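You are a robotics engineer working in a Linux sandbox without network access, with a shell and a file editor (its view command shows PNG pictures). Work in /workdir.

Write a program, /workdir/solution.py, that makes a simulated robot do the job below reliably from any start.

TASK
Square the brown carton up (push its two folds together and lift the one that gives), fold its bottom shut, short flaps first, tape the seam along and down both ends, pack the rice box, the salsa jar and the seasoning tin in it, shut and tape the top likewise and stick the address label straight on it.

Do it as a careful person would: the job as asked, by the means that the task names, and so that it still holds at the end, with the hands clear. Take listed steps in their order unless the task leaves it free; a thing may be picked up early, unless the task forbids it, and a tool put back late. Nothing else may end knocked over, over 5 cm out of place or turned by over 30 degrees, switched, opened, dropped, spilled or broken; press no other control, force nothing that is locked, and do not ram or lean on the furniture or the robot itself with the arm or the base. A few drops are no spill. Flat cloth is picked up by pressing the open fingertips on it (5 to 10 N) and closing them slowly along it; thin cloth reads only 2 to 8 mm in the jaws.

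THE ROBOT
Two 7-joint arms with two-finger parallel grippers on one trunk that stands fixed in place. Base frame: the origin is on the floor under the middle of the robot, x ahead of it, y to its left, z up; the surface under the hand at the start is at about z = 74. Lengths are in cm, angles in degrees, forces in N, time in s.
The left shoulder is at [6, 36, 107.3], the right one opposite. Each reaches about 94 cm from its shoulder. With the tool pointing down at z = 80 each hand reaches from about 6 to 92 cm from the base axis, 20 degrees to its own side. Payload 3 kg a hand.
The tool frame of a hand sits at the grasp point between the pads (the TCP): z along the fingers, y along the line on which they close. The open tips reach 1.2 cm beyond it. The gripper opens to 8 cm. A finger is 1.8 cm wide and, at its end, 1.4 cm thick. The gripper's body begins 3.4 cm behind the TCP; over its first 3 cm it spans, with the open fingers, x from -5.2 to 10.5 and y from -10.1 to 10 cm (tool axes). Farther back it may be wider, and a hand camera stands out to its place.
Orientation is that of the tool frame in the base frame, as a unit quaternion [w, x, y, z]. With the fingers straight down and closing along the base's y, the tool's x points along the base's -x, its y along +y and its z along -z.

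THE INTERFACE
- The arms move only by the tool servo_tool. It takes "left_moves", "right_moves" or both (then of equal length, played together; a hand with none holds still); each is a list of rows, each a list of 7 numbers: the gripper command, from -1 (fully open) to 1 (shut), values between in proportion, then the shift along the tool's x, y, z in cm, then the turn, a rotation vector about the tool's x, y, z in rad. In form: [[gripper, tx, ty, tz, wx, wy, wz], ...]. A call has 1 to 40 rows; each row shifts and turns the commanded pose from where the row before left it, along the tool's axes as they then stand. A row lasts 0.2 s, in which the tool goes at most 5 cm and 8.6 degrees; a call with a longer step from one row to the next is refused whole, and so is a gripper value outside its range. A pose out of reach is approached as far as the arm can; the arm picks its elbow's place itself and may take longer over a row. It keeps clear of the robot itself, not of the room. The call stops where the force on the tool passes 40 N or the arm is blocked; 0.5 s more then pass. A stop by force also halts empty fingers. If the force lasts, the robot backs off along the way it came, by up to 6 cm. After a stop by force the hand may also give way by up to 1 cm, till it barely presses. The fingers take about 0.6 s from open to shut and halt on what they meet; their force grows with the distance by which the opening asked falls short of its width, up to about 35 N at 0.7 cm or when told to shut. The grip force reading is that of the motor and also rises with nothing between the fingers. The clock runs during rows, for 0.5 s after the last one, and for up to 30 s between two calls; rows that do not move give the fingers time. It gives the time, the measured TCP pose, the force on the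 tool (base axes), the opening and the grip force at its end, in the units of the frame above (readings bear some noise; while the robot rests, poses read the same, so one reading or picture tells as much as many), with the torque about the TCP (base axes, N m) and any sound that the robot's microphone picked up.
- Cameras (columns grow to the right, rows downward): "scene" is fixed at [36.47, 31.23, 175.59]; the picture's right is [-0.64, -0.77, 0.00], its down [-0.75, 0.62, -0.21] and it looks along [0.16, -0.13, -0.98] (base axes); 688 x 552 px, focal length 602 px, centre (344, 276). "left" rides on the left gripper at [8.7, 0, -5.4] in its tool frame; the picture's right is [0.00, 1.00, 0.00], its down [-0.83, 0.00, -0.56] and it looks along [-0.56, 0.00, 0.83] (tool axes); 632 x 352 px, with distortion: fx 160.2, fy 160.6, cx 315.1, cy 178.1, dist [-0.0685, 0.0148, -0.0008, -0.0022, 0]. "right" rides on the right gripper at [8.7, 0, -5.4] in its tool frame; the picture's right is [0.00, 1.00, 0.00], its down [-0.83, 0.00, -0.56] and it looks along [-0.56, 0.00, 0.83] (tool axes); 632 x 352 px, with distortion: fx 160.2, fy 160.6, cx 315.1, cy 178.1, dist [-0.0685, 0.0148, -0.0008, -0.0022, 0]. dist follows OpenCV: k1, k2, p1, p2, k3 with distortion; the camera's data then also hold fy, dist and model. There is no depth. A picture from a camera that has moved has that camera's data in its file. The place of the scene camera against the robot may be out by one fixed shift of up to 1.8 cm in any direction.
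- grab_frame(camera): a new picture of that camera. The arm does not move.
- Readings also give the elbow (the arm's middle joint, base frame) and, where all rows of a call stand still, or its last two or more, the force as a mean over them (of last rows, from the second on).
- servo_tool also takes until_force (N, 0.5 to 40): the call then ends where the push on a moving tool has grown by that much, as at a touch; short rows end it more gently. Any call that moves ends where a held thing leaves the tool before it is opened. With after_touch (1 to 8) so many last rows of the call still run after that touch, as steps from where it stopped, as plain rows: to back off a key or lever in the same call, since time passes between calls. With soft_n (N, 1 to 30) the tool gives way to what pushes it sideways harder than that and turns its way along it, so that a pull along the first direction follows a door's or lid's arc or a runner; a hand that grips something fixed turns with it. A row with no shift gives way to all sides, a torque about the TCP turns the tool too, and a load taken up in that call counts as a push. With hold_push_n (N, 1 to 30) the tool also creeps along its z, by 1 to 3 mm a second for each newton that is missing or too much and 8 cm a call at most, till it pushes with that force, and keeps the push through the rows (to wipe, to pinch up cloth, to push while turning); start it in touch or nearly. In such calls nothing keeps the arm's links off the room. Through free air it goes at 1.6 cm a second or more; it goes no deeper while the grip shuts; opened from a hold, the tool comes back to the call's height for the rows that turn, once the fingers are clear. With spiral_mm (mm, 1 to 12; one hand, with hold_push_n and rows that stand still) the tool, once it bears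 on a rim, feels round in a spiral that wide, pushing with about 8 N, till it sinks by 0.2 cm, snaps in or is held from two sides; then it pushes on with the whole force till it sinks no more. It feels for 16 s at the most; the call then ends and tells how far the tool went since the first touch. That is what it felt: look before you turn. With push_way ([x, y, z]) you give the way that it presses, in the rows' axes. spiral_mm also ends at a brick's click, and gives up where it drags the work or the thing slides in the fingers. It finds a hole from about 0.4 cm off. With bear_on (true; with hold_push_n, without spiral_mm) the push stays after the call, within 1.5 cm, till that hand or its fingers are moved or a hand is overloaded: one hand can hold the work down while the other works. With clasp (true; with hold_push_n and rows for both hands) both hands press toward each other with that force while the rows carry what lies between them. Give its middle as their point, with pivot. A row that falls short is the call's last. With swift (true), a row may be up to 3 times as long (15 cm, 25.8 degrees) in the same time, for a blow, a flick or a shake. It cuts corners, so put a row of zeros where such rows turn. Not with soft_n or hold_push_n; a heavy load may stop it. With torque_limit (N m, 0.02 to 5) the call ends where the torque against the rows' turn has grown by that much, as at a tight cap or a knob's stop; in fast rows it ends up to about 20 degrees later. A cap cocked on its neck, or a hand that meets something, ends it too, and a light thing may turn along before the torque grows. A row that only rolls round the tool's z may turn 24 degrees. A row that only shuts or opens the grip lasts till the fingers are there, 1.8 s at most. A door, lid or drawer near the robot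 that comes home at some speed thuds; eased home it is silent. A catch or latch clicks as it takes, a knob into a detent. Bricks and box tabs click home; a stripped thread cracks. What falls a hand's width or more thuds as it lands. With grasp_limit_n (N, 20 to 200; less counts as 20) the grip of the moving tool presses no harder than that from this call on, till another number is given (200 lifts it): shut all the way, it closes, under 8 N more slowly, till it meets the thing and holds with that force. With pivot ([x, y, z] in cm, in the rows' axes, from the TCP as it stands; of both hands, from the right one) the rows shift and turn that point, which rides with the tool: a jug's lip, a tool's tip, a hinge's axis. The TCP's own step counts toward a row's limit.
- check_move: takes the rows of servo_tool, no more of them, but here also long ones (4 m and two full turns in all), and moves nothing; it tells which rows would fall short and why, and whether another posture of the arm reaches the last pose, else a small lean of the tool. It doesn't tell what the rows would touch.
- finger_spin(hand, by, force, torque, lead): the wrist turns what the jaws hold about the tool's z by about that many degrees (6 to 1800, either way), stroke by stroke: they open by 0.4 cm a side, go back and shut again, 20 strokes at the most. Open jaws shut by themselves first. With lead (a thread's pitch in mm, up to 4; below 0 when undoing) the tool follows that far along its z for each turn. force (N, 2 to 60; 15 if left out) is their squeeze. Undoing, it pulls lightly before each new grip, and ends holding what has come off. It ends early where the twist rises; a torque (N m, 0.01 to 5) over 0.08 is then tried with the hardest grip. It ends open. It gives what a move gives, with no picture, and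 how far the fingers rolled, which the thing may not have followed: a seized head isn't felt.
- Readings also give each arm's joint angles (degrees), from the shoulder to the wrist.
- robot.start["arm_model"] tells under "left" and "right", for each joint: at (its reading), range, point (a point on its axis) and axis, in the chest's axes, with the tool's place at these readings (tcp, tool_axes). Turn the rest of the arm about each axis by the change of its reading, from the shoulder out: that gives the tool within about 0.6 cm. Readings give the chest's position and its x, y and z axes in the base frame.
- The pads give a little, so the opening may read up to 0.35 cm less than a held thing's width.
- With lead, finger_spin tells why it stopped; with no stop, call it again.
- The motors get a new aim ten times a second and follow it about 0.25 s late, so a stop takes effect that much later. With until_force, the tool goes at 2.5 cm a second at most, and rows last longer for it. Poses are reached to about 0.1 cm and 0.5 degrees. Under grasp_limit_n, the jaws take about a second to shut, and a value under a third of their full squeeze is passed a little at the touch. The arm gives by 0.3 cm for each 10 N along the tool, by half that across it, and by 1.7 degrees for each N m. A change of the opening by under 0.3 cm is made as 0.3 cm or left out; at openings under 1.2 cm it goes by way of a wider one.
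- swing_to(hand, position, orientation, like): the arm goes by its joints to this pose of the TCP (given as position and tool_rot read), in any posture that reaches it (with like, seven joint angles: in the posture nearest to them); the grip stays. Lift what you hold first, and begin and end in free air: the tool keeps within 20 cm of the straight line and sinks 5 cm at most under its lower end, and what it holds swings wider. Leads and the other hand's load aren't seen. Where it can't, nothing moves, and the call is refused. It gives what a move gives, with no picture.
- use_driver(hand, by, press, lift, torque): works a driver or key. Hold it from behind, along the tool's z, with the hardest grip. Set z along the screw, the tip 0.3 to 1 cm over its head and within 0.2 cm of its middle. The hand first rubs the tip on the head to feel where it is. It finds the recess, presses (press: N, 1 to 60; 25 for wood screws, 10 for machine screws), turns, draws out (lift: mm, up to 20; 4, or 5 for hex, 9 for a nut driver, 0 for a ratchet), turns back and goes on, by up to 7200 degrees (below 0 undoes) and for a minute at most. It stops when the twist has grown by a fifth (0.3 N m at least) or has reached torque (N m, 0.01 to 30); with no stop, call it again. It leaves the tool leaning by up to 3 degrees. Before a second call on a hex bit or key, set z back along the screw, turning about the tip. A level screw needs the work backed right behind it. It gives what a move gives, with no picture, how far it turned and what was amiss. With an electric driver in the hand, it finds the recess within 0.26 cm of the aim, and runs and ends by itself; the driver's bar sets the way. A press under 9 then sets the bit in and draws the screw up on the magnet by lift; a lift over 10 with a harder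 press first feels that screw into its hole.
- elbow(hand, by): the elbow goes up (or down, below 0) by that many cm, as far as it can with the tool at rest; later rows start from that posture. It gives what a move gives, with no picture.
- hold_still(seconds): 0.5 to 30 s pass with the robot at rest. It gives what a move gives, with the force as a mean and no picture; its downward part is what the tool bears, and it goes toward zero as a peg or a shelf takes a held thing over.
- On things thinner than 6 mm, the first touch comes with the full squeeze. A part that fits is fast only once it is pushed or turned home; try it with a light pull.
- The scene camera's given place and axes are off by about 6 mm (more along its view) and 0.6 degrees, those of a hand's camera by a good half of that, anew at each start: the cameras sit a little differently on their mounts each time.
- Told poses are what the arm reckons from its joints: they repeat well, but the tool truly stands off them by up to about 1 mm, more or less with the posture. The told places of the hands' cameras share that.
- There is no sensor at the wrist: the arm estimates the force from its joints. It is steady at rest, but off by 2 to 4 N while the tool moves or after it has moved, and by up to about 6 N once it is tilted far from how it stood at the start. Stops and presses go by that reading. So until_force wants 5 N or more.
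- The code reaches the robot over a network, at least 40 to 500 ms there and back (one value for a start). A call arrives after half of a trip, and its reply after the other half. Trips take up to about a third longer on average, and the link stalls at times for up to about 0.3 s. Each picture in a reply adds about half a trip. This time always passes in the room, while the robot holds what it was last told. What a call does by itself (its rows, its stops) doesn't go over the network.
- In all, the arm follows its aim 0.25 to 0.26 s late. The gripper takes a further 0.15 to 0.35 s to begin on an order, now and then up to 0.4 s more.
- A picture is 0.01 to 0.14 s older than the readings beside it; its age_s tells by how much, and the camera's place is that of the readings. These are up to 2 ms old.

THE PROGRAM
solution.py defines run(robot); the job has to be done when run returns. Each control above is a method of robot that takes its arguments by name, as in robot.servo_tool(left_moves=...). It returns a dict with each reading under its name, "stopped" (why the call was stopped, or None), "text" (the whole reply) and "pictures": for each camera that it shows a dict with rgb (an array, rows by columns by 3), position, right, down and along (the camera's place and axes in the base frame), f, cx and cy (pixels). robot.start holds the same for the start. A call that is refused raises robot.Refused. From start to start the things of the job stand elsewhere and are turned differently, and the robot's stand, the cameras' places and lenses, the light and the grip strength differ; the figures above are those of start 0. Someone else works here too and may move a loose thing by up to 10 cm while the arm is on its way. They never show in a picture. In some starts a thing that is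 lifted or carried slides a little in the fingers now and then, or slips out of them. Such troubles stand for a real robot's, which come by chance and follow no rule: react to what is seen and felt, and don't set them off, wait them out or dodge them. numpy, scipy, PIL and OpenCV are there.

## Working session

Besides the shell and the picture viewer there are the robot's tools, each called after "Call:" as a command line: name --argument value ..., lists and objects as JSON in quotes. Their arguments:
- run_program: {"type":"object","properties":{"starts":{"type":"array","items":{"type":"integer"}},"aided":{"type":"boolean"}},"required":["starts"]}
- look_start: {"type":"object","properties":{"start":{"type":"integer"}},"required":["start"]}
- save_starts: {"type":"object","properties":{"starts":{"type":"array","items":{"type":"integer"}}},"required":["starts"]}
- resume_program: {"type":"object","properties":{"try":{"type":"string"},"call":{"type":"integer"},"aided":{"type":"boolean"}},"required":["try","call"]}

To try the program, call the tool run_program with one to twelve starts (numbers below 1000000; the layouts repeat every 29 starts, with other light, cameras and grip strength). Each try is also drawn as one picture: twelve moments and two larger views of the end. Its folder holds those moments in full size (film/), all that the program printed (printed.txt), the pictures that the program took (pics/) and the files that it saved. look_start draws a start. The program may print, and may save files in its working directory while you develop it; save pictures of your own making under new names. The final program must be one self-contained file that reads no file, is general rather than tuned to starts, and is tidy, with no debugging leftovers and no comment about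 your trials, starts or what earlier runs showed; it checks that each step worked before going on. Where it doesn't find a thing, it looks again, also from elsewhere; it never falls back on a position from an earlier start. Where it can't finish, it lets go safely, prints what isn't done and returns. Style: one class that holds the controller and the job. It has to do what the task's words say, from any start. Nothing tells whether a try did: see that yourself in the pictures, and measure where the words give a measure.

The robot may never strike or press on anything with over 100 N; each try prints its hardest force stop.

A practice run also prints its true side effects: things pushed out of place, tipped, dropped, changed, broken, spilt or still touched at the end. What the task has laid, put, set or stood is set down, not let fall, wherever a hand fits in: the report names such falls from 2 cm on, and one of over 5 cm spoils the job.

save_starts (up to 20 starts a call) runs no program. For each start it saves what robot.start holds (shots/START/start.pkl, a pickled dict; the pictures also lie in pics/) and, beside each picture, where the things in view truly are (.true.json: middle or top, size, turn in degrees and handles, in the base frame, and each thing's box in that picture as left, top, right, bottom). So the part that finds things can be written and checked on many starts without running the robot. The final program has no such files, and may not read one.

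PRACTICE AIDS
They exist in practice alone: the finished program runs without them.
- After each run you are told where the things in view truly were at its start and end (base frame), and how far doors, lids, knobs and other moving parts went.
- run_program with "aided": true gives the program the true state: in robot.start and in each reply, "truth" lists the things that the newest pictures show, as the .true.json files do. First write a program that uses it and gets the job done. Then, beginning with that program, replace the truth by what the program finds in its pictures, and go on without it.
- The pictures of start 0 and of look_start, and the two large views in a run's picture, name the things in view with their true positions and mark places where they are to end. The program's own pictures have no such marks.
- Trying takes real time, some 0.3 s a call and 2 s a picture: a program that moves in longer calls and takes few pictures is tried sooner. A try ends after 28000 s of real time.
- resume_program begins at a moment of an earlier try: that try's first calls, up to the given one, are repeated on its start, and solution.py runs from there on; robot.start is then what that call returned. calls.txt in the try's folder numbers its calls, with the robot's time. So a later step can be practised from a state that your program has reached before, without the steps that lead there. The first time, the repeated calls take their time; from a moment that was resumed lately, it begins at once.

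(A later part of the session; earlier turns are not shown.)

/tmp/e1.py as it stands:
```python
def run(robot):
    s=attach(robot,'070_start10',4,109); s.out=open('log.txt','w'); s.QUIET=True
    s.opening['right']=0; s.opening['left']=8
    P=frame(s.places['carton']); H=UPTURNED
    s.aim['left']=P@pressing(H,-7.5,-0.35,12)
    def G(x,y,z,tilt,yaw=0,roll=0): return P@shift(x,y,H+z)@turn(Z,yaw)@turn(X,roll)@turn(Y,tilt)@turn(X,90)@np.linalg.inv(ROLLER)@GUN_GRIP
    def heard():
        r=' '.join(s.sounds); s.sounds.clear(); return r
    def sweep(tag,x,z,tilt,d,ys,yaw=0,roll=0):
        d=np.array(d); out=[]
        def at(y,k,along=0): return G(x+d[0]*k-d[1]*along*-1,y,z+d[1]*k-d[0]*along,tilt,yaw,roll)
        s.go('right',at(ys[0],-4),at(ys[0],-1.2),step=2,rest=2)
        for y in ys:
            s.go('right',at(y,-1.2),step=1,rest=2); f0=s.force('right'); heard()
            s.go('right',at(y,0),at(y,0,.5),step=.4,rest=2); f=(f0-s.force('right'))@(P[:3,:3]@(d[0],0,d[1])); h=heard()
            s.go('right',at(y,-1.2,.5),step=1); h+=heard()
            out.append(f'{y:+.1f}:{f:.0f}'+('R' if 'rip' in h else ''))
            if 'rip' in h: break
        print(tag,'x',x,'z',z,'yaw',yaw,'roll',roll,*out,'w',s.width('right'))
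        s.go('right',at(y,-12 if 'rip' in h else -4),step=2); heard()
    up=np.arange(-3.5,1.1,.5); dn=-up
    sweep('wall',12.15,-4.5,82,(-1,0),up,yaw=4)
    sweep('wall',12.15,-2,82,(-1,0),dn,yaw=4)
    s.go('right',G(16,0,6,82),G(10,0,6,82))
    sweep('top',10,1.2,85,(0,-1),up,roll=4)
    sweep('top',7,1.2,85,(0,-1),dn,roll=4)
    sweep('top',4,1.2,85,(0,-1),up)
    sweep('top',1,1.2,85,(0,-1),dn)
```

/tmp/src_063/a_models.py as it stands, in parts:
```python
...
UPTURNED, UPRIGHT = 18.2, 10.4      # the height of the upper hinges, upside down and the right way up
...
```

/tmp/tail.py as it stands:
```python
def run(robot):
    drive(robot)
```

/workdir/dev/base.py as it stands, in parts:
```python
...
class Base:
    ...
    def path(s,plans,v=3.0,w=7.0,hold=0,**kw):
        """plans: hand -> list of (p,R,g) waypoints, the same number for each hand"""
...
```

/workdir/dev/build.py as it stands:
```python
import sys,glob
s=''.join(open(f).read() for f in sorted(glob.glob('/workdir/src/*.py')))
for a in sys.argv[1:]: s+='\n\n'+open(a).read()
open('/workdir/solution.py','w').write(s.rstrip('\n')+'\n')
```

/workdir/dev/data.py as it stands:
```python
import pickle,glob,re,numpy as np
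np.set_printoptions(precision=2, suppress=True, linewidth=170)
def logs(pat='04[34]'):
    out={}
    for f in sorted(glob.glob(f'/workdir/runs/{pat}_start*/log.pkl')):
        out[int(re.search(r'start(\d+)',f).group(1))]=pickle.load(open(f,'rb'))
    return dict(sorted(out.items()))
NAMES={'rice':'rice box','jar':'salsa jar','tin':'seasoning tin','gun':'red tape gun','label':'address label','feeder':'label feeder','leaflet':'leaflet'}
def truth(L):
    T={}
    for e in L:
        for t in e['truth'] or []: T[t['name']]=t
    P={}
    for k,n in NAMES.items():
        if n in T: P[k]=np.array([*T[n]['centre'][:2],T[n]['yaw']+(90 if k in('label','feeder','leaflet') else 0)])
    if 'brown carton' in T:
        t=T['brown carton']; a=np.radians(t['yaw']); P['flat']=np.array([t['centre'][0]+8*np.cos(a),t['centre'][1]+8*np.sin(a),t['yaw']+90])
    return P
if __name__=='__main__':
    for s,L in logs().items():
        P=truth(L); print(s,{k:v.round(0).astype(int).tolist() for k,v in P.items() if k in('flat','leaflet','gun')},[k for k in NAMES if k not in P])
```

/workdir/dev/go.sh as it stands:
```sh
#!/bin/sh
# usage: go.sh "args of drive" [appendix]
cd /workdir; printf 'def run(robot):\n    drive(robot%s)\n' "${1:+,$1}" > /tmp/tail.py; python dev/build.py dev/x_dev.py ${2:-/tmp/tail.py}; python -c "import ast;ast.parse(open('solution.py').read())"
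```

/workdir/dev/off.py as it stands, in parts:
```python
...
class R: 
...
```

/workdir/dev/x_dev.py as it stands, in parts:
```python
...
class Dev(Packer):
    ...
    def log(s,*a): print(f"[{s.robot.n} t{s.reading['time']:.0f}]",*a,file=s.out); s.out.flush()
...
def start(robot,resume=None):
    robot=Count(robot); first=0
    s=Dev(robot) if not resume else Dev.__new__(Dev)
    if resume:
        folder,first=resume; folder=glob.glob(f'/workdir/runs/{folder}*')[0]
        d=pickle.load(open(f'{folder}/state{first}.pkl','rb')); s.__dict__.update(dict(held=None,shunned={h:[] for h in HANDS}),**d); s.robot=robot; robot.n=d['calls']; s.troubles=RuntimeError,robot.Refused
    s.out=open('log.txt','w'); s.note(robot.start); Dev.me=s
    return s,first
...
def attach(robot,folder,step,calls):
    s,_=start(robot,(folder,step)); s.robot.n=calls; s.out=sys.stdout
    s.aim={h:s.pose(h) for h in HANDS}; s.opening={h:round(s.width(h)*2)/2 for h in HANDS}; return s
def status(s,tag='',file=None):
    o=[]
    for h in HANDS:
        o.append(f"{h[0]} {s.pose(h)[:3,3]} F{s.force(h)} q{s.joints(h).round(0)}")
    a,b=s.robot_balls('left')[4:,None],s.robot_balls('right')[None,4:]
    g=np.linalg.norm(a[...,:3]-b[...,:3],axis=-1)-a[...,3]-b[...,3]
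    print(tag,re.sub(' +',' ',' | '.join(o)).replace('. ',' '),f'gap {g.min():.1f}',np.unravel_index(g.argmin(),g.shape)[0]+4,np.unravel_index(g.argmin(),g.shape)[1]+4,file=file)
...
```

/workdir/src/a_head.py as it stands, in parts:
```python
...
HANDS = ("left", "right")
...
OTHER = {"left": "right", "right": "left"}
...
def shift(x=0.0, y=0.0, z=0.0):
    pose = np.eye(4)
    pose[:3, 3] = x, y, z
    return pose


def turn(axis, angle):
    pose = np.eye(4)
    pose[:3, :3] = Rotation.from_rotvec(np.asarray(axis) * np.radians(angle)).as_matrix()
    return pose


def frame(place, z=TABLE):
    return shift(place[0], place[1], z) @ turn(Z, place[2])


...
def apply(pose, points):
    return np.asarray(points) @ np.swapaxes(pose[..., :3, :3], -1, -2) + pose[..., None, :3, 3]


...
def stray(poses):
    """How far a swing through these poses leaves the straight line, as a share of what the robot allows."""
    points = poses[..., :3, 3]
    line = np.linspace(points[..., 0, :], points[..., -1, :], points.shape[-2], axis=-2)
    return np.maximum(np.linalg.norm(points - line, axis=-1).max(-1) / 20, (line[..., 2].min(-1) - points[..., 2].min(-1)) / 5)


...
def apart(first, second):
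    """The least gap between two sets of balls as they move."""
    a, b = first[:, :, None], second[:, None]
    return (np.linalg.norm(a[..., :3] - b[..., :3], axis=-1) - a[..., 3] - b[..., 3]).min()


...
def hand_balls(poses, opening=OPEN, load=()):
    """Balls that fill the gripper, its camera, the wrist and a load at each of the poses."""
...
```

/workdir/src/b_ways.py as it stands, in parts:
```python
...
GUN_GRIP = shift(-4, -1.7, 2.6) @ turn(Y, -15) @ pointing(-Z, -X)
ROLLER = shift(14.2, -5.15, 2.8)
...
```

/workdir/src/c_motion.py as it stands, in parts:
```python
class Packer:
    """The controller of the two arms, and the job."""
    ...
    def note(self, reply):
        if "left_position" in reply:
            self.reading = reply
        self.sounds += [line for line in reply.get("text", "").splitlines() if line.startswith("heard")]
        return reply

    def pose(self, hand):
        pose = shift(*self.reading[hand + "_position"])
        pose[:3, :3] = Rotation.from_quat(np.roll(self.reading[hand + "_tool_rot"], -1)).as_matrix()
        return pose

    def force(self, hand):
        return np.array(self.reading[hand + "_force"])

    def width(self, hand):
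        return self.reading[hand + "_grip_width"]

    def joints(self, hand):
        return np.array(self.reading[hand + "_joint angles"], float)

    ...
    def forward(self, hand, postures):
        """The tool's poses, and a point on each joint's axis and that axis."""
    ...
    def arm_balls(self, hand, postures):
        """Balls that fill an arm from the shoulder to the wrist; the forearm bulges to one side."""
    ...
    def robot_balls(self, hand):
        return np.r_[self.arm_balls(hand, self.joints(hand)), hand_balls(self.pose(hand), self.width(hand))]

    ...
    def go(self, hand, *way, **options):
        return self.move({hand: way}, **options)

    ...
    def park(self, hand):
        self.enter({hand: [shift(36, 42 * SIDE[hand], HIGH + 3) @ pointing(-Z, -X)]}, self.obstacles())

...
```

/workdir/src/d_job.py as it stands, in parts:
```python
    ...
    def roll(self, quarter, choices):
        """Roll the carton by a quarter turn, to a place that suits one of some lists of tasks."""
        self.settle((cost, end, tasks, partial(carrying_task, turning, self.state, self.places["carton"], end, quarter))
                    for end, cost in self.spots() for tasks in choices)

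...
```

Call:
resume_program --try "070_start10" --call 109 --aided true

```text
start 10: the program crashed; ended at 289 s after 38 calls; force stops 0; side effects: parcel back bottom is still touched; parcel front bottom is still touched; parcel gun is still touched; picture: runs/073_start10/film.png
truly, at the start (base frame, cm): brown carton middle [44.2, 28.1, 74.2], turned -97.0 degrees; rice box middle [52.1, 49.4, 77.6], turned 105.0 degrees; brown carton inside top [39.8, 28.6, 82.3], turned -97.0 degrees; salsa jar middle [34.5, -4.3, 77.5], turned -113.0 degrees; seasoning tin middle [42.8, 56.9, 77.7], turned 124.0 degrees; address label middle [57.2, 57.5, 81.5], turned -61.0 degrees; label feeder middle [59.5, 58.7, 77.7], turned -61.0 degrees; brown carton back top flap middle [51.4, 11.1, 75.1], turned to 0.0 degrees (shut 90.0, open 0.0); brown carton back wall middle [42.4, 12.2, 75.1], turned to 178.0 degrees (shut 90.0, open 0.0); brown carton back bottom flap middle [33.3, 13.3, 75.1], turned to 0.0 degrees (shut 90.0, open 0.0); brown carton left wall middle [44.7, 31.6, 74.8], turned to 2.0 degrees (shut 90.0, open 0.0); brown carton left bottom flap middle [36.0, 32.6, 74.8], turned to 0.0 degrees (shut 90.0, open 0.0); red tape gun middle [57.5, -10.6, 76.9], turned -9.0 degrees; brown carton left top flap middle [53.3, 30.5, 74.8], turned to 0.0 degrees (shut 90.0, open 0.0); brown carton front top flap middle [53.3, 27.0, 74.2], turned to 0.0 degrees (shut 90.0, open 0.0); brown carton front bottom flap middle [35.2, 29.1, 74.2], turned to 0.0 degrees (shut 90.0, open 0.0)
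truly, at the end (base frame, cm): brown carton middle [48.0, 26.1, 87.1], turned -173.0 degrees; rice box middle [52.1, 49.4, 77.6], turned 105.0 degrees; brown carton inside top [48.9, 17.9, 91.6], turned -173.0 degrees; salsa jar middle [38.1, -22.0, 77.5], turned -113.0 degrees; seasoning tin middle [42.8, 56.9, 77.7], turned 124.0 degrees; address label middle [57.2, 57.5, 81.5], turned -61.0 degrees; brown carton right bottom flap middle [41.1, 16.8, 91.8], turned to 90.0 degrees (shut 90.0, open 0.0); red tape gun middle [74.3, 22.2, 105.9], turned 4.0 degrees; brown carton back bottom flap middle [48.8, 13.8, 92.2], turned to 90.3 degrees (shut 90.0, open 0.0); brown carton right wall middle [37.0, 16.5, 87.1], turned to 87.6 degrees (shut 90.0, open 0.0); brown carton front bottom flap middle [48.4, 22.0, 92.2], turned to 90.3 degrees (shut 90.0, open 0.0); brown carton back wall middle [49.2, 9.7, 87.1], turned to 92.4 degrees (shut 90.0, open 0.0); brown carton left bottom flap middle [56.2, 19.0, 91.8], turned to 90.0 degrees (shut 90.0, open 0.0); brown carton right top flap middle [37.0, 16.5, 78.4], turned to 0.0 degrees (shut 90.0, open 0.0); brown carton back top flap middle [49.2, 9.8, 78.0], turned to 1.0 degrees (shut 90.0, open 0.0); brown carton front top flap middle [48.0, 26.0, 78.0], turned to 0.8 degrees (shut 90.0, open 0.0)
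truly, parts that move: brown carton back top flap turns from 90 (shut) to 0 (open) degrees: 0 at the start, 0 to 1.9 on the way, 1 at the end; brown carton back wall turns from 90 (shut) to 0 (open) degrees: 178 at the start, 45 to 178 on the way, 92.4 at the end; brown carton back bottom flap turns from 90 (shut) to 0 (open) degrees: 0 at the start, 0 to 90.3 on the way, 90.3 at the end; brown carton left wall turns from 90 (shut) to 0 (open) degrees: 2 at the start, 2 to 135 on the way, 87.6 at the end; brown carton left bottom flap turns from 90 (shut) to 0 (open) degrees: 0 at the start, 0 to 161.4 on the way, 90 at the end; brown carton left top flap turns from 90 (shut) to 0 (open) degrees: 0 at the start, 0 to 0 on the way, 0 at the end; brown carton front top flap turns from 90 (shut) to 0 (open) degrees: 0 at the start, 0 to 1.1 on the way, 0.8 at the end; brown carton front bottom flap turns from 90 (shut) to 0 (open) degrees: 0 at the start, 0 to 90.3 on the way, 90.3 at the end
wall x 12.15 z -4.5 yaw 4 roll 0 -3.5:4 -3.0:4 -2.5:4 -2.0:2 -1.5:5 -1.0:4 -0.5:2R w 2.2
wall x 12.15 z -2 yaw 4 roll 0 +3.5:4 +3.0:4 +2.5:5 +2.0:3R w 2.2
Traceback (most recent call last):
  File "solution.py", line 1698, in run
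    s.go('right',G(16,0,6,82),G(10,0,6,82))
    ~~~~^^^^^^^^^^^^^^^^^^^^^^^^^^^^^^^^^^^
  File "solution.py", line 1009, in go
    return self.move({hand: way}, **options)
           ~~~~~~~~~^^^^^^^^^^^^^^^^^^^^^^^^
  File "solution.py", line 1612, in move
    try: return super().move(ways,*a,**k)
                ~~~~~~~~~~~~^^^^^^^^^^^^^
  File "solution.py", line 1005, in move
    raise RuntimeError(stopped)
RuntimeError: the right hand fell short
```

```bash
cd /workdir; python - <<'E'
s=open('/tmp/e1.py').read()
i=s.index("    up=np.arange")
s=s[:i]+'''    up=np.arange(-3,1.1,.3); dn=-up
    sweep('wall',12.15,-4.5,82,(-1,0),up,yaw=-4)
    sweep('wall',12.15,-2,82,(-1,0),dn,yaw=-4)
    s.go('right',G(16,0,0,80),G(14,0,4,80),G(10,0,4,80))
    sweep('top',10,1.2,85,(0,-1),up,roll=4)
    sweep('top',7,1.2,85,(0,-1),dn,roll=4)
    sweep('top',4,1.2,85,(0,-1),up,roll=-4)
    sweep('top',1,1.2,85,(0,-1),dn,roll=-4)
'''
s=s.replace("s.go('right',at(y,-12 if 'rip' in h else -4),step=2); heard()","s.go('right',at(y,-3),step=2); 'rip' in h and s.go('right',shift(y=-10)@at(y,-3),at(y,-3),step=2); print(heard())")
open('/tmp/e1.py','w').write(s)
E
dev/go.sh "" /tmp/e1.py
```

```text
(no output)
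```

Call:
resume_program --try "070_start10" --call 109

```text
start 10: the program crashed; ended at 425 s after 125 calls; force stops 0; side effects: parcel back bottom is still touched; parcel front bottom is still touched; parcel gun is still touched; picture: runs/074_start10/film.png
truly, at the start (base frame, cm): brown carton middle [44.2, 28.1, 74.2], turned -97.0 degrees; rice box middle [52.1, 49.4, 77.6], turned 105.0 degrees; brown carton inside top [39.8, 28.6, 82.3], turned -97.0 degrees; salsa jar middle [34.5, -4.3, 77.5], turned -113.0 degrees; seasoning tin middle [42.8, 56.9, 77.7], turned 124.0 degrees; address label middle [57.2, 57.5, 81.5], turned -61.0 degrees; label feeder middle [59.5, 58.7, 77.7], turned -61.0 degrees; brown carton back top flap middle [51.4, 11.1, 75.1], turned to 0.0 degrees (shut 90.0, open 0.0); brown carton back wall middle [42.4, 12.2, 75.1], turned to 178.0 degrees (shut 90.0, open 0.0); brown carton back bottom flap middle [33.3, 13.3, 75.1], turned to 0.0 degrees (shut 90.0, open 0.0); brown carton left wall middle [44.7, 31.6, 74.8], turned to 2.0 degrees (shut 90.0, open 0.0); brown carton left bottom flap middle [36.0, 32.6, 74.8], turned to 0.0 degrees (shut 90.0, open 0.0); red tape gun middle [57.5, -10.6, 76.9], turned -9.0 degrees; brown carton left top flap middle [53.3, 30.5, 74.8], turned to 0.0 degrees (shut 90.0, open 0.0); brown carton front top flap middle [53.3, 27.0, 74.2], turned to 0.0 degrees (shut 90.0, open 0.0); brown carton front bottom flap middle [35.2, 29.1, 74.2], turned to 0.0 degrees (shut 90.0, open 0.0)
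truly, at the end (base frame, cm): brown carton middle [48.0, 26.1, 87.1], turned -173.0 degrees; rice box middle [52.1, 49.4, 77.6], turned 105.0 degrees; brown carton inside top [48.9, 17.9, 91.6], turned -173.0 degrees; salsa jar middle [38.1, -22.0, 77.5], turned -113.0 degrees; seasoning tin middle [42.8, 56.9, 77.7], turned 124.0 degrees; address label middle [57.2, 57.5, 81.5], turned -61.0 degrees; brown carton right bottom flap middle [41.0, 16.9, 91.8], turned to 90.1 degrees (shut 90.0, open 0.0); red tape gun middle [53.4, 21.7, 111.3], turned -36.0 degrees; brown carton back bottom flap middle [48.8, 13.8, 92.2], turned to 90.3 degrees (shut 90.0, open 0.0); brown carton right wall middle [37.0, 16.5, 87.1], turned to 87.6 degrees (shut 90.0, open 0.0); brown carton front bottom flap middle [48.4, 22.0, 92.2], turned to 90.3 degrees (shut 90.0, open 0.0); brown carton back wall middle [49.2, 9.7, 87.1], turned to 92.4 degrees (shut 90.0, open 0.0); brown carton right top flap middle [37.0, 16.6, 78.4], turned to 0.0 degrees (shut 90.0, open 0.0); brown carton left wall middle [60.2, 19.2, 87.1], turned to 87.6 degrees (shut 90.0, open 0.0)
truly, parts that move: brown carton back top flap turns from 90 (shut) to 0 (open) degrees: 0 at the start, 0 to 0 on the way, 0 at the end; brown carton back wall turns from 90 (shut) to 0 (open) degrees: 178 at the start, 92.4 to 178 on the way, 92.4 at the end; brown carton back bottom flap turns from 90 (shut) to 0 (open) degrees: 0 at the start, 0 to 90.3 on the way, 90.3 at the end; brown carton left wall turns from 90 (shut) to 0 (open) degrees: 2 at the start, 2 to 87.6 on the way, 87.6 at the end; brown carton left bottom flap turns from 90 (shut) to 0 (open) degrees: 0 at the start, 0 to 90.1 on the way, 90 at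 the end; brown carton left top flap turns from 90 (shut) to 0 (open) degrees: 0 at the start, 0 to 0 on the way, 0 at the end; brown carton front top flap turns from 90 (shut) to 0 (open) degrees: 0 at the start, 0 to 0 on the way, 0 at the end; brown carton front bottom flap turns from 90 (shut) to 0 (open) degrees: 0 at the start, 0 to 90.3 on the way, 90.3 at the end
wall x 12.15 z -4.5 yaw -4 roll 0 -3.0:5 -2.7:4 -2.4:5 -2.1:3 -1.8:4 -1.5:4 -1.2:4 -0.9:6 -0.6:6R w 2.2

wall x 12.15 z -2 yaw -4 roll 0 +3.0:3 +2.7:6 +2.4:3 +2.1:3 +1.8:3R w 2.2

top x 10 z 1.2 yaw 0 roll 4 -3.0:15 -2.7:18 -2.4:19 -2.1:17 -1.8:15 -1.5:15 -1.2:14 -0.9:17R w 2.2

top x 7 z 1.2 yaw 0 roll 4 +3.0:14 +2.7:15 +2.4:18 +2.1:16 +1.8:15 +1.5:15R w 2.2

top x 4 z 1.2 yaw 0 roll -4 -3.0:14 -2.7:12 -2.4:14 -2.1:14 -1.8:14 -1.5:13 -1.2:13 -0.9:14R w 2.2
heard: snap
Traceback (most recent call last):
  File "solution.py", line 1702, in run
    sweep('top',1,1.2,85,(0,-1),dn,roll=-4)
    ~~~~~^^^^^^^^^^^^^^^^^^^^^^^^^^^^^^^^^^
  File "solution.py", line 1686, in sweep
    s.go('right',at(ys[0],-4),at(ys[0],-1.2),step=2,rest=2)
    ~~~~^^^^^^^^^^^^^^^^^^^^^^^^^^^^^^^^^^^^^^^^^^^^^^^^^^^
  File "solution.py", line 1009, in go
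    return self.move({hand: way}, **options)
           ~~~~~~~~~^^^^^^^^^^^^^^^^^^^^^^^^
  File "solution.py", line 1612, in move
    try: return super().move(ways,*a,**k)
                ~~~~~~~~~~~~^^^^^^^^^^^^^
  File "solution.py", line 1005, in move
    raise RuntimeError(stopped)
RuntimeError: the right hand fell short
```

```bash
cd /workdir; cat > /tmp/e1.py <<'E'
def run(robot):
    s=attach(robot,'070_start10',4,129); s.out=open('log.txt','w'); s.QUIET=True
    s.opening['right']=0; s.opening['left']=8
    P=frame(s.places['carton']); H=UPTURNED
    def G(x,y,z,tilt): return P@shift(x,y,H+z)@turn(Y,tilt)@turn(X,90)@np.linalg.inv(ROLLER)@GUN_GRIP
    def heard():
        r=' '.join(s.sounds); s.sounds.clear(); return r
    def gun():
        r=s.note(s.robot.grab_frame(camera='scene')); t=s.T['red tape gun']; w=s.T['brown carton right wall']
        g=np.linalg.inv(P)@s.pose('right')@np.linalg.inv(GUN_GRIP)
        print('  gun true',apply(np.linalg.inv(P),[t['centre']])[0].round(2).tolist(),t['yaw'],t['tilt'],'model',apply(g,[(0,0,2.9)])[0].round(2).tolist(),'wall',apply(np.linalg.inv(P),[w['centre']])[0].round(2).tolist())
    gun()
    for y,z,tilt in ((0,-1.5,37),(.6,-1.5,37),(.6,-4.5,25)):
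        s.go('right',G(-14,y,z,tilt),step=1,rest=2); f0=s.force('right'); out=[]; heard()
        for x in np.arange(-13.2,-11.3,.3):
            s.go('right',G(x,y,z,tilt),rest=2); h=heard(); out.append(f"{x:.1f}:{(f0-s.force('right'))@P[:3,0]:.0f}/{s.width('right')}"+'R'*('rip' in h))
        print(y,z,tilt,*out); gun()
        s.go('right',G(-14,y,z,tilt),step=1)
E
dev/go.sh "" /tmp/e1.py
```

```text
(no output)
```

Call:
resume_program --try "070_start10" --call 129 --aided true

```text
start 10: the program crashed; ended at 297 s after 22 calls; force stops 0; side effects: parcel front bottom is still touched; parcel gun is still touched; picture: runs/075_start10/film.png
truly, at the start (base frame, cm): brown carton middle [44.2, 28.1, 74.2], turned -97.0 degrees; rice box middle [52.1, 49.4, 77.6], turned 105.0 degrees; brown carton inside top [39.8, 28.6, 82.3], turned -97.0 degrees; salsa jar middle [34.5, -4.3, 77.5], turned -113.0 degrees; seasoning tin middle [42.8, 56.9, 77.7], turned 124.0 degrees; address label middle [57.2, 57.5, 81.5], turned -61.0 degrees; label feeder middle [59.5, 58.7, 77.7], turned -61.0 degrees; brown carton back top flap middle [51.4, 11.1, 75.1], turned to 0.0 degrees (shut 90.0, open 0.0); brown carton back wall middle [42.4, 12.2, 75.1], turned to 178.0 degrees (shut 90.0, open 0.0); brown carton back bottom flap middle [33.3, 13.3, 75.1], turned to 0.0 degrees (shut 90.0, open 0.0); brown carton left wall middle [44.7, 31.6, 74.8], turned to 2.0 degrees (shut 90.0, open 0.0); brown carton left bottom flap middle [36.0, 32.6, 74.8], turned to 0.0 degrees (shut 90.0, open 0.0); red tape gun middle [57.5, -10.6, 76.9], turned -9.0 degrees; brown carton left top flap middle [53.3, 30.5, 74.8], turned to 0.0 degrees (shut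 90.0, open 0.0); brown carton front top flap middle [53.3, 27.0, 74.2], turned to 0.0 degrees (shut 90.0, open 0.0); brown carton front bottom flap middle [35.2, 29.1, 74.2], turned to 0.0 degrees (shut 90.0, open 0.0)
truly, at the end (base frame, cm): brown carton middle [48.0, 25.9, 87.1], turned -171.0 degrees; rice box middle [52.1, 49.4, 77.6], turned 105.0 degrees; brown carton inside top [49.2, 17.8, 91.6], turned -171.0 degrees; salsa jar middle [38.1, -22.0, 77.5], turned -113.0 degrees; seasoning tin middle [42.8, 56.9, 77.7], turned 124.0 degrees; address label middle [57.2, 57.5, 81.5], turned -61.0 degrees; brown carton left bottom flap middle [56.4, 19.1, 91.8], turned to 90.0 degrees (shut 90.0, open 0.0); red tape gun middle [25.1, 15.3, 99.8], turned 6.0 degrees; brown carton front bottom flap middle [48.6, 21.9, 92.2], turned to 90.3 degrees (shut 90.0, open 0.0); brown carton back bottom flap middle [49.2, 13.7, 92.2], turned to 90.1 degrees (shut 90.0, open 0.0); brown carton left wall middle [60.4, 19.5, 87.1], turned to 87.6 degrees (shut 90.0, open 0.0); brown carton back wall middle [49.8, 9.6, 87.1], turned to 92.4 degrees (shut 90.0, open 0.0); brown carton right bottom flap middle [41.4, 16.5, 91.8], turned to 90.0 degrees (shut 90.0, open 0.0); brown carton right wall middle [37.3, 16.1, 87.1], turned to 87.6 degrees (shut 90.0, open 0.0); brown carton right top flap middle [37.3, 16.1, 78.4], turned to 0.0 degrees (shut 90.0, open 0.0); leaflet middle [87.7, 15.0, 87.3], turned -88.0 degrees
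truly, parts that move: brown carton back top flap turns from 90 (shut) to 0 (open) degrees: 0 at the start, 0 to 0 on the way, 0 at the end; brown carton back wall turns from 90 (shut) to 0 (open) degrees: 178 at the start, 92.4 to 178 on the way, 92.4 at the end; brown carton back bottom flap turns from 90 (shut) to 0 (open) degrees: 0 at the start, 0 to 90.3 on the way, 90.1 at the end; brown carton left wall turns from 90 (shut) to 0 (open) degrees: 2 at the start, 2 to 87.6 on the way, 87.6 at the end; brown carton left bottom flap turns from 90 (shut) to 0 (open) degrees: 0 at the start, 0 to 90 on the way, 90 at the end; brown carton left top flap turns from 90 (shut) to 0 (open) degrees: 0 at the start, 0 to 0 on the way, 0 at the end; brown carton front top flap turns from 90 (shut) to 0 (open) degrees: 0 at the start, 0 to 0 on the way, 0 at the end; brown carton front bottom flap turns from 90 (shut) to 0 (open) degrees: 0 at the start, 0 to 90.3 on the way, 90.3 at the end
  gun true [-22.07, -0.48, 29.7] 7.0 90 model [-22.19, -0.17, 29.84] wall [-11.64, 0.04, 13.2]
0 -1.5 37 -13.2:2/2.2 -12.9:3/2.2 -12.6:4/2.2 -12.3:4/2.22 -12.0:4/2.27 -11.7:4/2.31R -11.4:5/2.33
  gun true [-19.74, -0.34, 28.7] 6.0 90 model [-19.8, -0.03, 29.31] wall [-11.39, -0.39, 13.1]
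0.6 -1.5 37 -13.2:-1/2.33 -12.9:-2/2.33 -12.6:-1/2.33 -12.3:-1/2.33 -12.0:-0/2.33 -11.7:0/2.33 -11.4:4/2.35
  gun true [-19.68, 0.16, 28.7] 6.0 90 model [-19.76, 0.56, 29.34] wall [-11.39, -0.39, 13.2]
Traceback (most recent call last):
  File "solution.py", line 1688, in run
    s.go('right',G(-14,y,z,tilt),step=1,rest=2); f0=s.force('right'); out=[]; heard()
    ~~~~^^^^^^^^^^^^^^^^^^^^^^^^^^^^^^^^^^^^^^^
  File "solution.py", line 1009, in go
    return self.move({hand: way}, **options)
           ~~~~~~~~~^^^^^^^^^^^^^^^^^^^^^^^^
  File "solution.py", line 1612, in move
    try: return super().move(ways,*a,**k)
                ~~~~~~~~~~~~^^^^^^^^^^^^^
  File "solution.py", line 1005, in move
    raise RuntimeError(stopped)
RuntimeError: the right hand fell short
```

```bash
cd /workdir
W=200 dev/lg 070_start12 4 5 | sed -n 38,80p; grep -n "def taping" -A28 /tmp/src_058/b_ways.py | tail -20
```

```text
[171 t322] tape? [-10. 18.3] False
[171 t322] NOT DONE
[171 t322] chose [0, ([56.4, 20.5, 10.1]), None] 0s
[171 t322] chose ['right', ([-1. , 0. , -0.3, -4. , -1.7, 2.6]), 2.2, 4.6] 0s
[176 t330] mv r [64.8 -16.7 86.5] F[1.1 1.3 1.6] w4.6
[177 t330] see gun [68.7 -14.4 6.4] 0.75 moved [0.2 0.1 0.] err [0.06, 0.16] 0.4
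[178 t331] mv r [64.9 -16.6 81.5] F[-0.8 1. 1.9] w4.6
[179 t331] see gun [68.5 -14.3 7.] 0.37 moved [-0.2 0.1 0.6] err [-0.12, 0.26] 1.0
[180 t334] mv r [64.9 -16.6 76.4] F[1.3 0.8 3.5] w4.6
[181 t336] mv r [64.9 -16.6 76.4] F[1.8 0.3 3.4] w2.2
[182 t338] mv r [64.9 -16.6 78.4] F[-0.3 -0.4 -4.1] w2.2
[183 t339] >> stopped in row 3 (right hand): the held thing left the tool; the commanded pose is now the measured one
[183 t339] TROUBLE RuntimeError('stopped in row 3 (right hand): the held thing left the tool; the commanded pose is now the measured one') ['tape', 'pick', 'go', 'move', 'move']
 l [36 42 115.] F[0.5 1.3 -1.1] q[-114 80 137 143 -45 108 40.] | r [64.9 -16.6 87.4] F[1 -0.1 -0.2] q[1 25 16 122 -26 21 31.] gap 46.8 14 9
[183 t339] holding gun False 0.0 grip 17.3
[187 t345] swing left [-116. 30. 123. 118. -21. 89. 25.] off 3.0
[191 t347] see bottom folded [56.5 20.5 9.1] 0.89 moved [0.1 0. -1.] [55.5, 28.9, 87.1] yaw -170.0 tilt 90 baB53 baW92 frB53 frT2 leB89 leW88 riB89 riW88
[191 t347] see gun [68.1 -17.2 12.1] 0.58 moved [3.2 -0.7 5.1] err [-0.12, -0.05] 0.1
[191 t347] merits bottom taped=0.87 bottom folded=0.89
[191 t347] tape? [-10. 18.3] False
[191 t347] NOT DONE
[191 t347] chose [0, ([56.5, 20.5, 9.1]), None] 0s
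[191 t347] chose ['right', ([-1. , 0. , -0.3, -4. , -1.7, 2.6]), 2.2, 4.6] 0s
[194 t353] swing right [-5. 1. 21. 115. -2. 49. 5.] off 51.0
[197 t357] mv r [64.6 -19.7 86.6] F[-0.2 1.5 1.6] w4.6
[198 t357] see gun [68.2 -17.1 12.5] 0.75 moved [0.1 0.1 0.4] err [-0.01, 0.1] 0.5
[199 t358] mv r [64.6 -19.6 81.6] F[0.4 -0.1 1.3] w4.6
[200 t358] see gun [68.2 -17. 12.4] 0.40 moved [-0. 0.1 -0.2] err [-0.05, 0.21] 0.4
[201 t362] mv r [64.7 -19.6 76.5] F[0.3 0.2 1.4] w4.6
[202 t364] mv r [64.7 -19.6 76.5] F[0.3 0.1 1.3] w2.2
[203 t365] mv r [64.7 -19.6 78.6] F[1.4 -0.4 -4.4] w2.2
[206 t371] swing left [-77. 57. 120. 132. -58. 83. 73.] off 1.0
[206 t371] refused right [-4. 1. 20. 114. -2. 50. 4.] [25. 26. 14. 89. 83. 53. 57.] 2 it found no way there; nothing moved
[207 t372] swing left [-77. 57. 120. 132. -58. 83. 73.] off 1.0
[207 t372] refused right [-4. 1. 20. 114. -2. 50. 4.] [15. 27. 26. 89. 78. 50. 58.] 2 it found no way there; nothing moved
[208 t373] swing left [-77. 57. 120. 132. -58. 83. 73.] off 1.0
[208 t373] refused right [-4. 1. 20. 114. -2. 50. 4.] [-87. -16. 109. 110. 64. 49. 19.] 3 it found no way there; nothing moved
[208 t373] refused right [-4. 1. 20. 114. -2. 50. 4.] [-97. -46. 110. 90. 120. 85. 62.] 2 it found no way there; nothing moved
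[209 t374] swing left [-77. 57. 120. 132. -58. 83. 73.] off 1.0
[209 t374] refused right [-4. 1. 20. 114. -2. 50. 4.] [35. 25. -0. 89. 88. 57. 57.] 2 it found no way there; nothing moved
[210 t375] swing left [-77. 57. 120. 132. -58. 83. 73.] off 1.0
[210 t375] refused right [-4. 1. 20. 114. -2. 50. 4.] [6. 30. 38. 89. 72. 46. 59.] 2 it found no way there; nothing moved
[211 t376] swing left [-77. 57. 120. 132. -58. 83. 73.] off 1.0
184-        return only("left", [pressing(hinge, *point) for point in points])
185-
186-    aside = only("left", [shift(y=6) @ pressing(hinge, -9, 5, 20), shift(y=18) @ pressing(hinge, -3, 9, 0)])
187-    return ([(3, [(pressing(hinge, -8.5, 12, 40), rolling(hinge, 15, 10, 90))] + holder((-8.5, 7, 40))),
188-             (1.5, holder((-8.5, 1, 40))), (0.4, holder((-8.5, -0.35, 40))), (3, gun((15, -5, 90), (13.8, -5, 90)))],
189-            [(1, gun((12.4, -5, 90), (12.4, -0.6, 90))),
190-             (0.5, gun((12.9, 0.6, 90), (12.6, 1.6, 90), (11.6, 2, 90), (10.3, 2, 90)))],
191-            [(1, gun((10.3, 1, 90), (-3, 1, 90))), (3, holder((-8.5, 3, 40)) + aside),
192-             (1, gun((-4, 1, 75), (-5, 0.95, 60), (-6, 0.8, 45), (-7, 0.7, 32))),
193-             (3, [(shift(y=12) @ pressing(hinge, 7, 10, 0), None)] + holder((7, 10, 0), (7, 1.5, 0))),
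194-             (0.3, holder((7, -0.45, 0))), (1, gun((-11.3, 0.7, 32))),
195-             (0.5, gun((-12.6, 1.1, 32), (-13.8, 0.5, 32), (-13.8, -1.3, 32)))],
196-            [(1, gun((-12.4, -1.3, 32), (-12.4, -7, 32))), (1, gun((-15, -7, 33), (-19, -7, 46), (-23.5, -7, 60))),
197-             (3, [(shift(y=10) @ pressing(hinge, 7, 14, 0), rolling(hinge, -23.5, 4, 60))])])
198-
199-
200-FLOOR = 0.65        # the height of the carton's floor
201-SLOTS = {"rice": (4.6, 2.7), "jar": (-4.7, -3.2), "tin": (-4.7, 3.2)}       # where the TCP lets each go
202-
203-
```

```bash
cd /workdir; cat > /tmp/e1.py <<'E'
def run(robot):
    s=attach(robot,'070_start12',4,206); s.QUIET=True
    s.opening['right']=0; s.opening['left']=8
    status(s)
    def sw(h,q,tag):
        q=np.array(q,float); T=s.forward(h,q[None])[0][0]; q0=s.joints(h)
        tools=s.forward(h,np.linspace(q0,q,13))[0]
        g=apart(np.concatenate([s.arm_balls(h,np.linspace(q0,q,13)),hand_balls(tools)],1)[:,2:],s.robot_balls(OTHER[h])[None])
        try:
            s.note(s.robot.swing_to(hand=h,position=T[:3,3].tolist(),like=q.tolist(),orientation=np.roll(Rotation.from_matrix(T[:3,:3]).as_quat(),1).tolist())); r='ok'
        except s.robot.Refused as e: r='REFUSED'
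        s.aim[h]=s.pose(h); print(tag,r,f'stray {stray(tools):.2f} gap {g:.1f}',T[:3,3],s.joints(h).round(0)); return r=='ok'
    q0=s.joints('right'); q1=np.array([25,26,14,89,83,53,57])
    for f in (1,.75,.5,.25):
        if sw('right',q0+f*(q1-q0),f): break
    sw('right',q1,'rest')
    s.park('left'); sw('right',q0,'back'); sw('right',q1,'left parked')
E
dev/go.sh "" /tmp/e1.py
```

```text
(no output)
```

Call:
resume_program --try "070_start12" --call 206

```text
start 12: the program ran to its end; ended at 382 s after 7 calls; force stops 1, the hardest at 40 N; side effects: parcel gun is still touched; picture: runs/076_start12/film.png
truly, at the start (base frame, cm): brown carton middle [56.2, 22.8, 74.2], turned 6.0 degrees; rice box middle [62.1, 49.7, 77.6], turned -79.0 degrees; brown carton inside top [56.7, 18.3, 82.3], turned 6.0 degrees; salsa jar middle [44.8, -1.5, 77.5], turned -58.0 degrees; seasoning tin middle [46.1, 49.0, 77.7], turned 99.0 degrees; address label middle [75.8, 44.9, 81.5], turned -81.0 degrees; brown carton left bottom flap middle [53.6, 13.7, 74.8], turned to 0.0 degrees (shut 90.0, open 0.0); brown carton left top flap middle [51.8, 31.1, 74.8], turned to 0.0 degrees (shut 90.0, open 0.0); brown carton front top flap middle [55.2, 31.9, 74.2], turned to 0.0 degrees (shut 90.0, open 0.0); brown carton front bottom flap middle [57.1, 13.7, 74.2], turned to 0.0 degrees (shut 90.0, open 0.0); brown carton left wall middle [52.7, 22.4, 74.8], turned to 2.0 degrees (shut 90.0, open 0.0); brown carton back top flap middle [71.1, 33.5, 75.1], turned to 0.0 degrees (shut 90.0, open 0.0); label feeder middle [78.4, 45.3, 77.7], turned -81.0 degrees
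truly, at the end (base frame, cm): brown carton middle [55.1, 30.2, 87.1], turned -166.0 degrees; rice box middle [62.1, 49.7, 77.6], turned -79.0 degrees; brown carton inside top [57.0, 22.2, 91.6], turned -166.0 degrees; salsa jar middle [46.1, -12.1, 77.5], turned -57.0 degrees; seasoning tin middle [46.1, 49.0, 77.7], turned 99.0 degrees; address label middle [75.8, 44.9, 81.5], turned -81.0 degrees; red tape gun middle [63.0, 19.0, 112.6], turned 14.0 degrees; brown carton back bottom flap middle [57.5, 17.3, 94.6], turned to 54.8 degrees (shut 90.0, open 0.0); brown carton front bottom flap middle [55.8, 27.0, 94.6], turned to 53.2 degrees (shut 90.0, open 0.0); brown carton left bottom flap middle [64.1, 24.1, 91.9], turned to 88.8 degrees (shut 90.0, open 0.0); brown carton right bottom flap middle [49.3, 20.2, 91.9], turned to 88.8 degrees (shut 90.0, open 0.0); brown carton back wall middle [58.3, 14.1, 87.1], turned to 92.2 degrees (shut 90.0, open 0.0); brown carton left wall middle [68.0, 24.9, 87.1], turned to 87.8 degrees (shut 90.0, open 0.0); brown carton right wall middle [45.3, 19.4, 87.1], turned to 87.8 degrees (shut 90.0, open 0.0); brown carton back top flap middle [58.3, 14.1, 78.0], turned to -0.2 degrees (shut 90.0, open 0.0); brown carton left top flap middle [68.1, 24.9, 78.4], turned to -0.1 degrees (shut 90.0, open 0.0)
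truly, parts that move: brown carton left bottom flap turns from 90 (shut) to 0 (open) degrees: 0 at the start, 0 to 162.4 on the way, 88.8 at the end; brown carton left top flap turns from 90 (shut) to 0 (open) degrees: 0 at the start, -0.2 to 0 on the way, -0.1 at the end; brown carton front top flap turns from 90 (shut) to 0 (open) degrees: 0 at the start, 0 to 3.2 on the way, 2 at the end; brown carton front bottom flap turns from 90 (shut) to 0 (open) degrees: 0 at the start, 0 to 90.3 on the way, 53.2 at the end; brown carton left wall turns from 90 (shut) to 0 (open) degrees: 2 at the start, 2 to 135 on the way, 87.8 at the end; brown carton back top flap turns from 90 (shut) to 0 (open) degrees: 0 at the start, -0.4 to 2 on the way, -0.2 at the end; brown carton back wall turns from 90 (shut) to 0 (open) degrees: 178 at the start, 45 to 178 on the way, 92.2 at the end; brown carton back bottom flap turns from 90 (shut) to 0 (open) degrees: 0 at the start, 0 to 90.3 on the way, 54.8 at the end
 l [ 49.8 19.4 112 ] F[0.5 0.8 0.3] q[-77 57 120 132 -58 83 73.] | r [ 64.6 -19.6 112 ] F[-0.7 1.1 -2 ] q[ -4 1 20 114 -2 50 4.] gap 20.9 15 27
1 REFUSED stray 0.11 gap -0.3 [ 60.3  18.9 115.9] [ -4.   1.  20. 114.  -2.  50.   4.]
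0.75 ok stray 0.07 gap 4.1 [ 62.2  10.3 114.1] [17. 20. 16. 95. 62. 52. 44.]
rest REFUSED stray 0.01 gap -0.3 [ 60.3  18.9 115.9] [17. 20. 16. 95. 62. 52. 44.]
back ok stray 0.07 gap 29.0 [ 64.6 -19.6 112. ] [ -0.   1.  16. 114.  -2.  50.   4.]
left parked ok stray 0.12 gap 22.9 [ 60.3  18.9 115.9] [25. 26. 15. 89. 83. 53. 57.]
```

```bash
cd /workdir
cat dev/off.py; cat > /tmp/a.py <<'E'
import sys; sys.path.insert(0,'/workdir/dev')
from off import *
import re,glob
s=Packer(R(0))
def gap(h,q):
    b=s.arm_balls(h,np.array(q,float)[None]); a,c=b[0,:4,None],b[0,None,8:]
    g=np.linalg.norm(a[...,:3]-c[...,:3],axis=-1)-a[...,3]-c[...,3]; i,j=np.unravel_index(g.argmin(),g.shape); return round(g.min(),1),int(i),int(j+8)
print('stuck',gap('left',[85,-51,-105,162,-89,49,-16]))
out=[]
for i in range(29):
    r=R(i)
    for h in HANDS: out.append((gap(h,r.start[h+'_joint angles']),h,np.round(r.start[h+'_joint angles']).tolist()))
for f in glob.glob('/workdir/runs/0[5-7]*/log.txt'):
    for m in re.finditer(r'swing (left|right) \[([^\]]*)\]',open(f).read()):
        q=[float(x) for x in m[2].split()]; out.append((gap(m[1],q),m[1],q))
for o in sorted(out)[:14]: print(*o)
E
dev/py /tmp/a.py
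```

```text
import sys,glob; sys.path.insert(0,'/workdir/dev')
from data import *
exec(''.join(open(f).read() for f in sorted(glob.glob('/workdir/src/*.py'))))
from lay import things
class R: 
    class Refused(Exception): pass
    def __init__(s,i): s.start=pickle.load(open(f'/workdir/shots/{i}/start.pkl','rb'))
def layouts():
    D=logs(); out={}
    REL={'back wall':(0,-8),'back bottom flap':(-9.1,-8),'left bottom flap':(-8.8,11.5),'left wall':(0,11.5),'front bottom flap':(-9.1,8),'back top flap':(9.1,-8)}
    for i in range(29):
        T=things(i); P=truth([dict(truth=list(T.values()))]+D.get(i,[]))
        if 'flat' not in P:
            yaw=T['brown carton inside']['yaw']+90
            n=[n for n in REL if 'brown carton '+n in T][0]
            P['flat']=np.array([*(np.array(T['brown carton '+n]['centre'][:2])-apply(turn(Z,yaw),[(*REL[n],0)])[0,:2]),yaw])
        f=P['flat']; a=f[2] if abs(f[2])<45 else 0
        P.setdefault('leaflet',np.array([f[0]+(41.4 if f[2]==0 else 34)*cos(a),f[1]+34*sin(a),a]) if i!=15 else np.array([83,-56,-38.]))
        P.setdefault('gun',np.array([P['jar'][0]+17,P['jar'][1]-12,5.]))
        P.pop('feeder',None)
        out[i]=P
    return out
stuck (np.float64(5.6), 2, 8)
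(np.float64(8.4), 2, 8) left [-82.0, 65.0, 136.0, 155.0, -79.0, 83.0, 92.0]
(np.float64(8.4), 2, 8) left [75.0, -56.0, -47.0, 155.0, -77.0, 53.0, 67.0]
(np.float64(9.0), 2, 8) left [-80.0, 62.0, 133.0, 153.0, -81.0, 78.0, 89.0]
(np.float64(9.0), 2, 8) left [-80.0, 62.0, 133.0, 153.0, -81.0, 78.0, 89.0]
(np.float64(9.5), 2, 8) left [37.0, -63.0, -64.0, 153.0, -70.0, 34.0, -68.0]
(np.float64(9.7), 2, 8) left [-82.0, 62.0, 129.0, 151.0, -84.0, 73.0, 83.0]
(np.float64(9.7), 2, 8) left [-82.0, 62.0, 129.0, 151.0, -84.0, 73.0, 83.0]
(np.float64(9.7), 2, 8) left [-82.0, 62.0, 129.0, 151.0, -84.0, 73.0, 83.0]
(np.float64(12.1), 2, 8) left [97.0, -53.0, -58.0, 144.0, -84.0, 61.0, 75.0]
(np.float64(12.4), 2, 8) left [48.0, -58.0, -70.0, 145.0, -68.0, 30.0, -74.0]
(np.float64(13.5), 2, 8) left [-9.0, -39.0, 3.0, 164.0, 2.0, 55.0, -8.0]
(np.float64(13.8), 2, 8) left [57.0, -46.0, -71.0, 140.0, -74.0, 26.0, -54.0]
(np.float64(14.6), 2, 8) left [63.0, -58.0, -39.0, 146.0, -39.0, 96.0, -35.0]
(np.float64(14.6), 2, 8) left [63.0, -58.0, -39.0, 146.0, -39.0, 96.0, -35.0]
```

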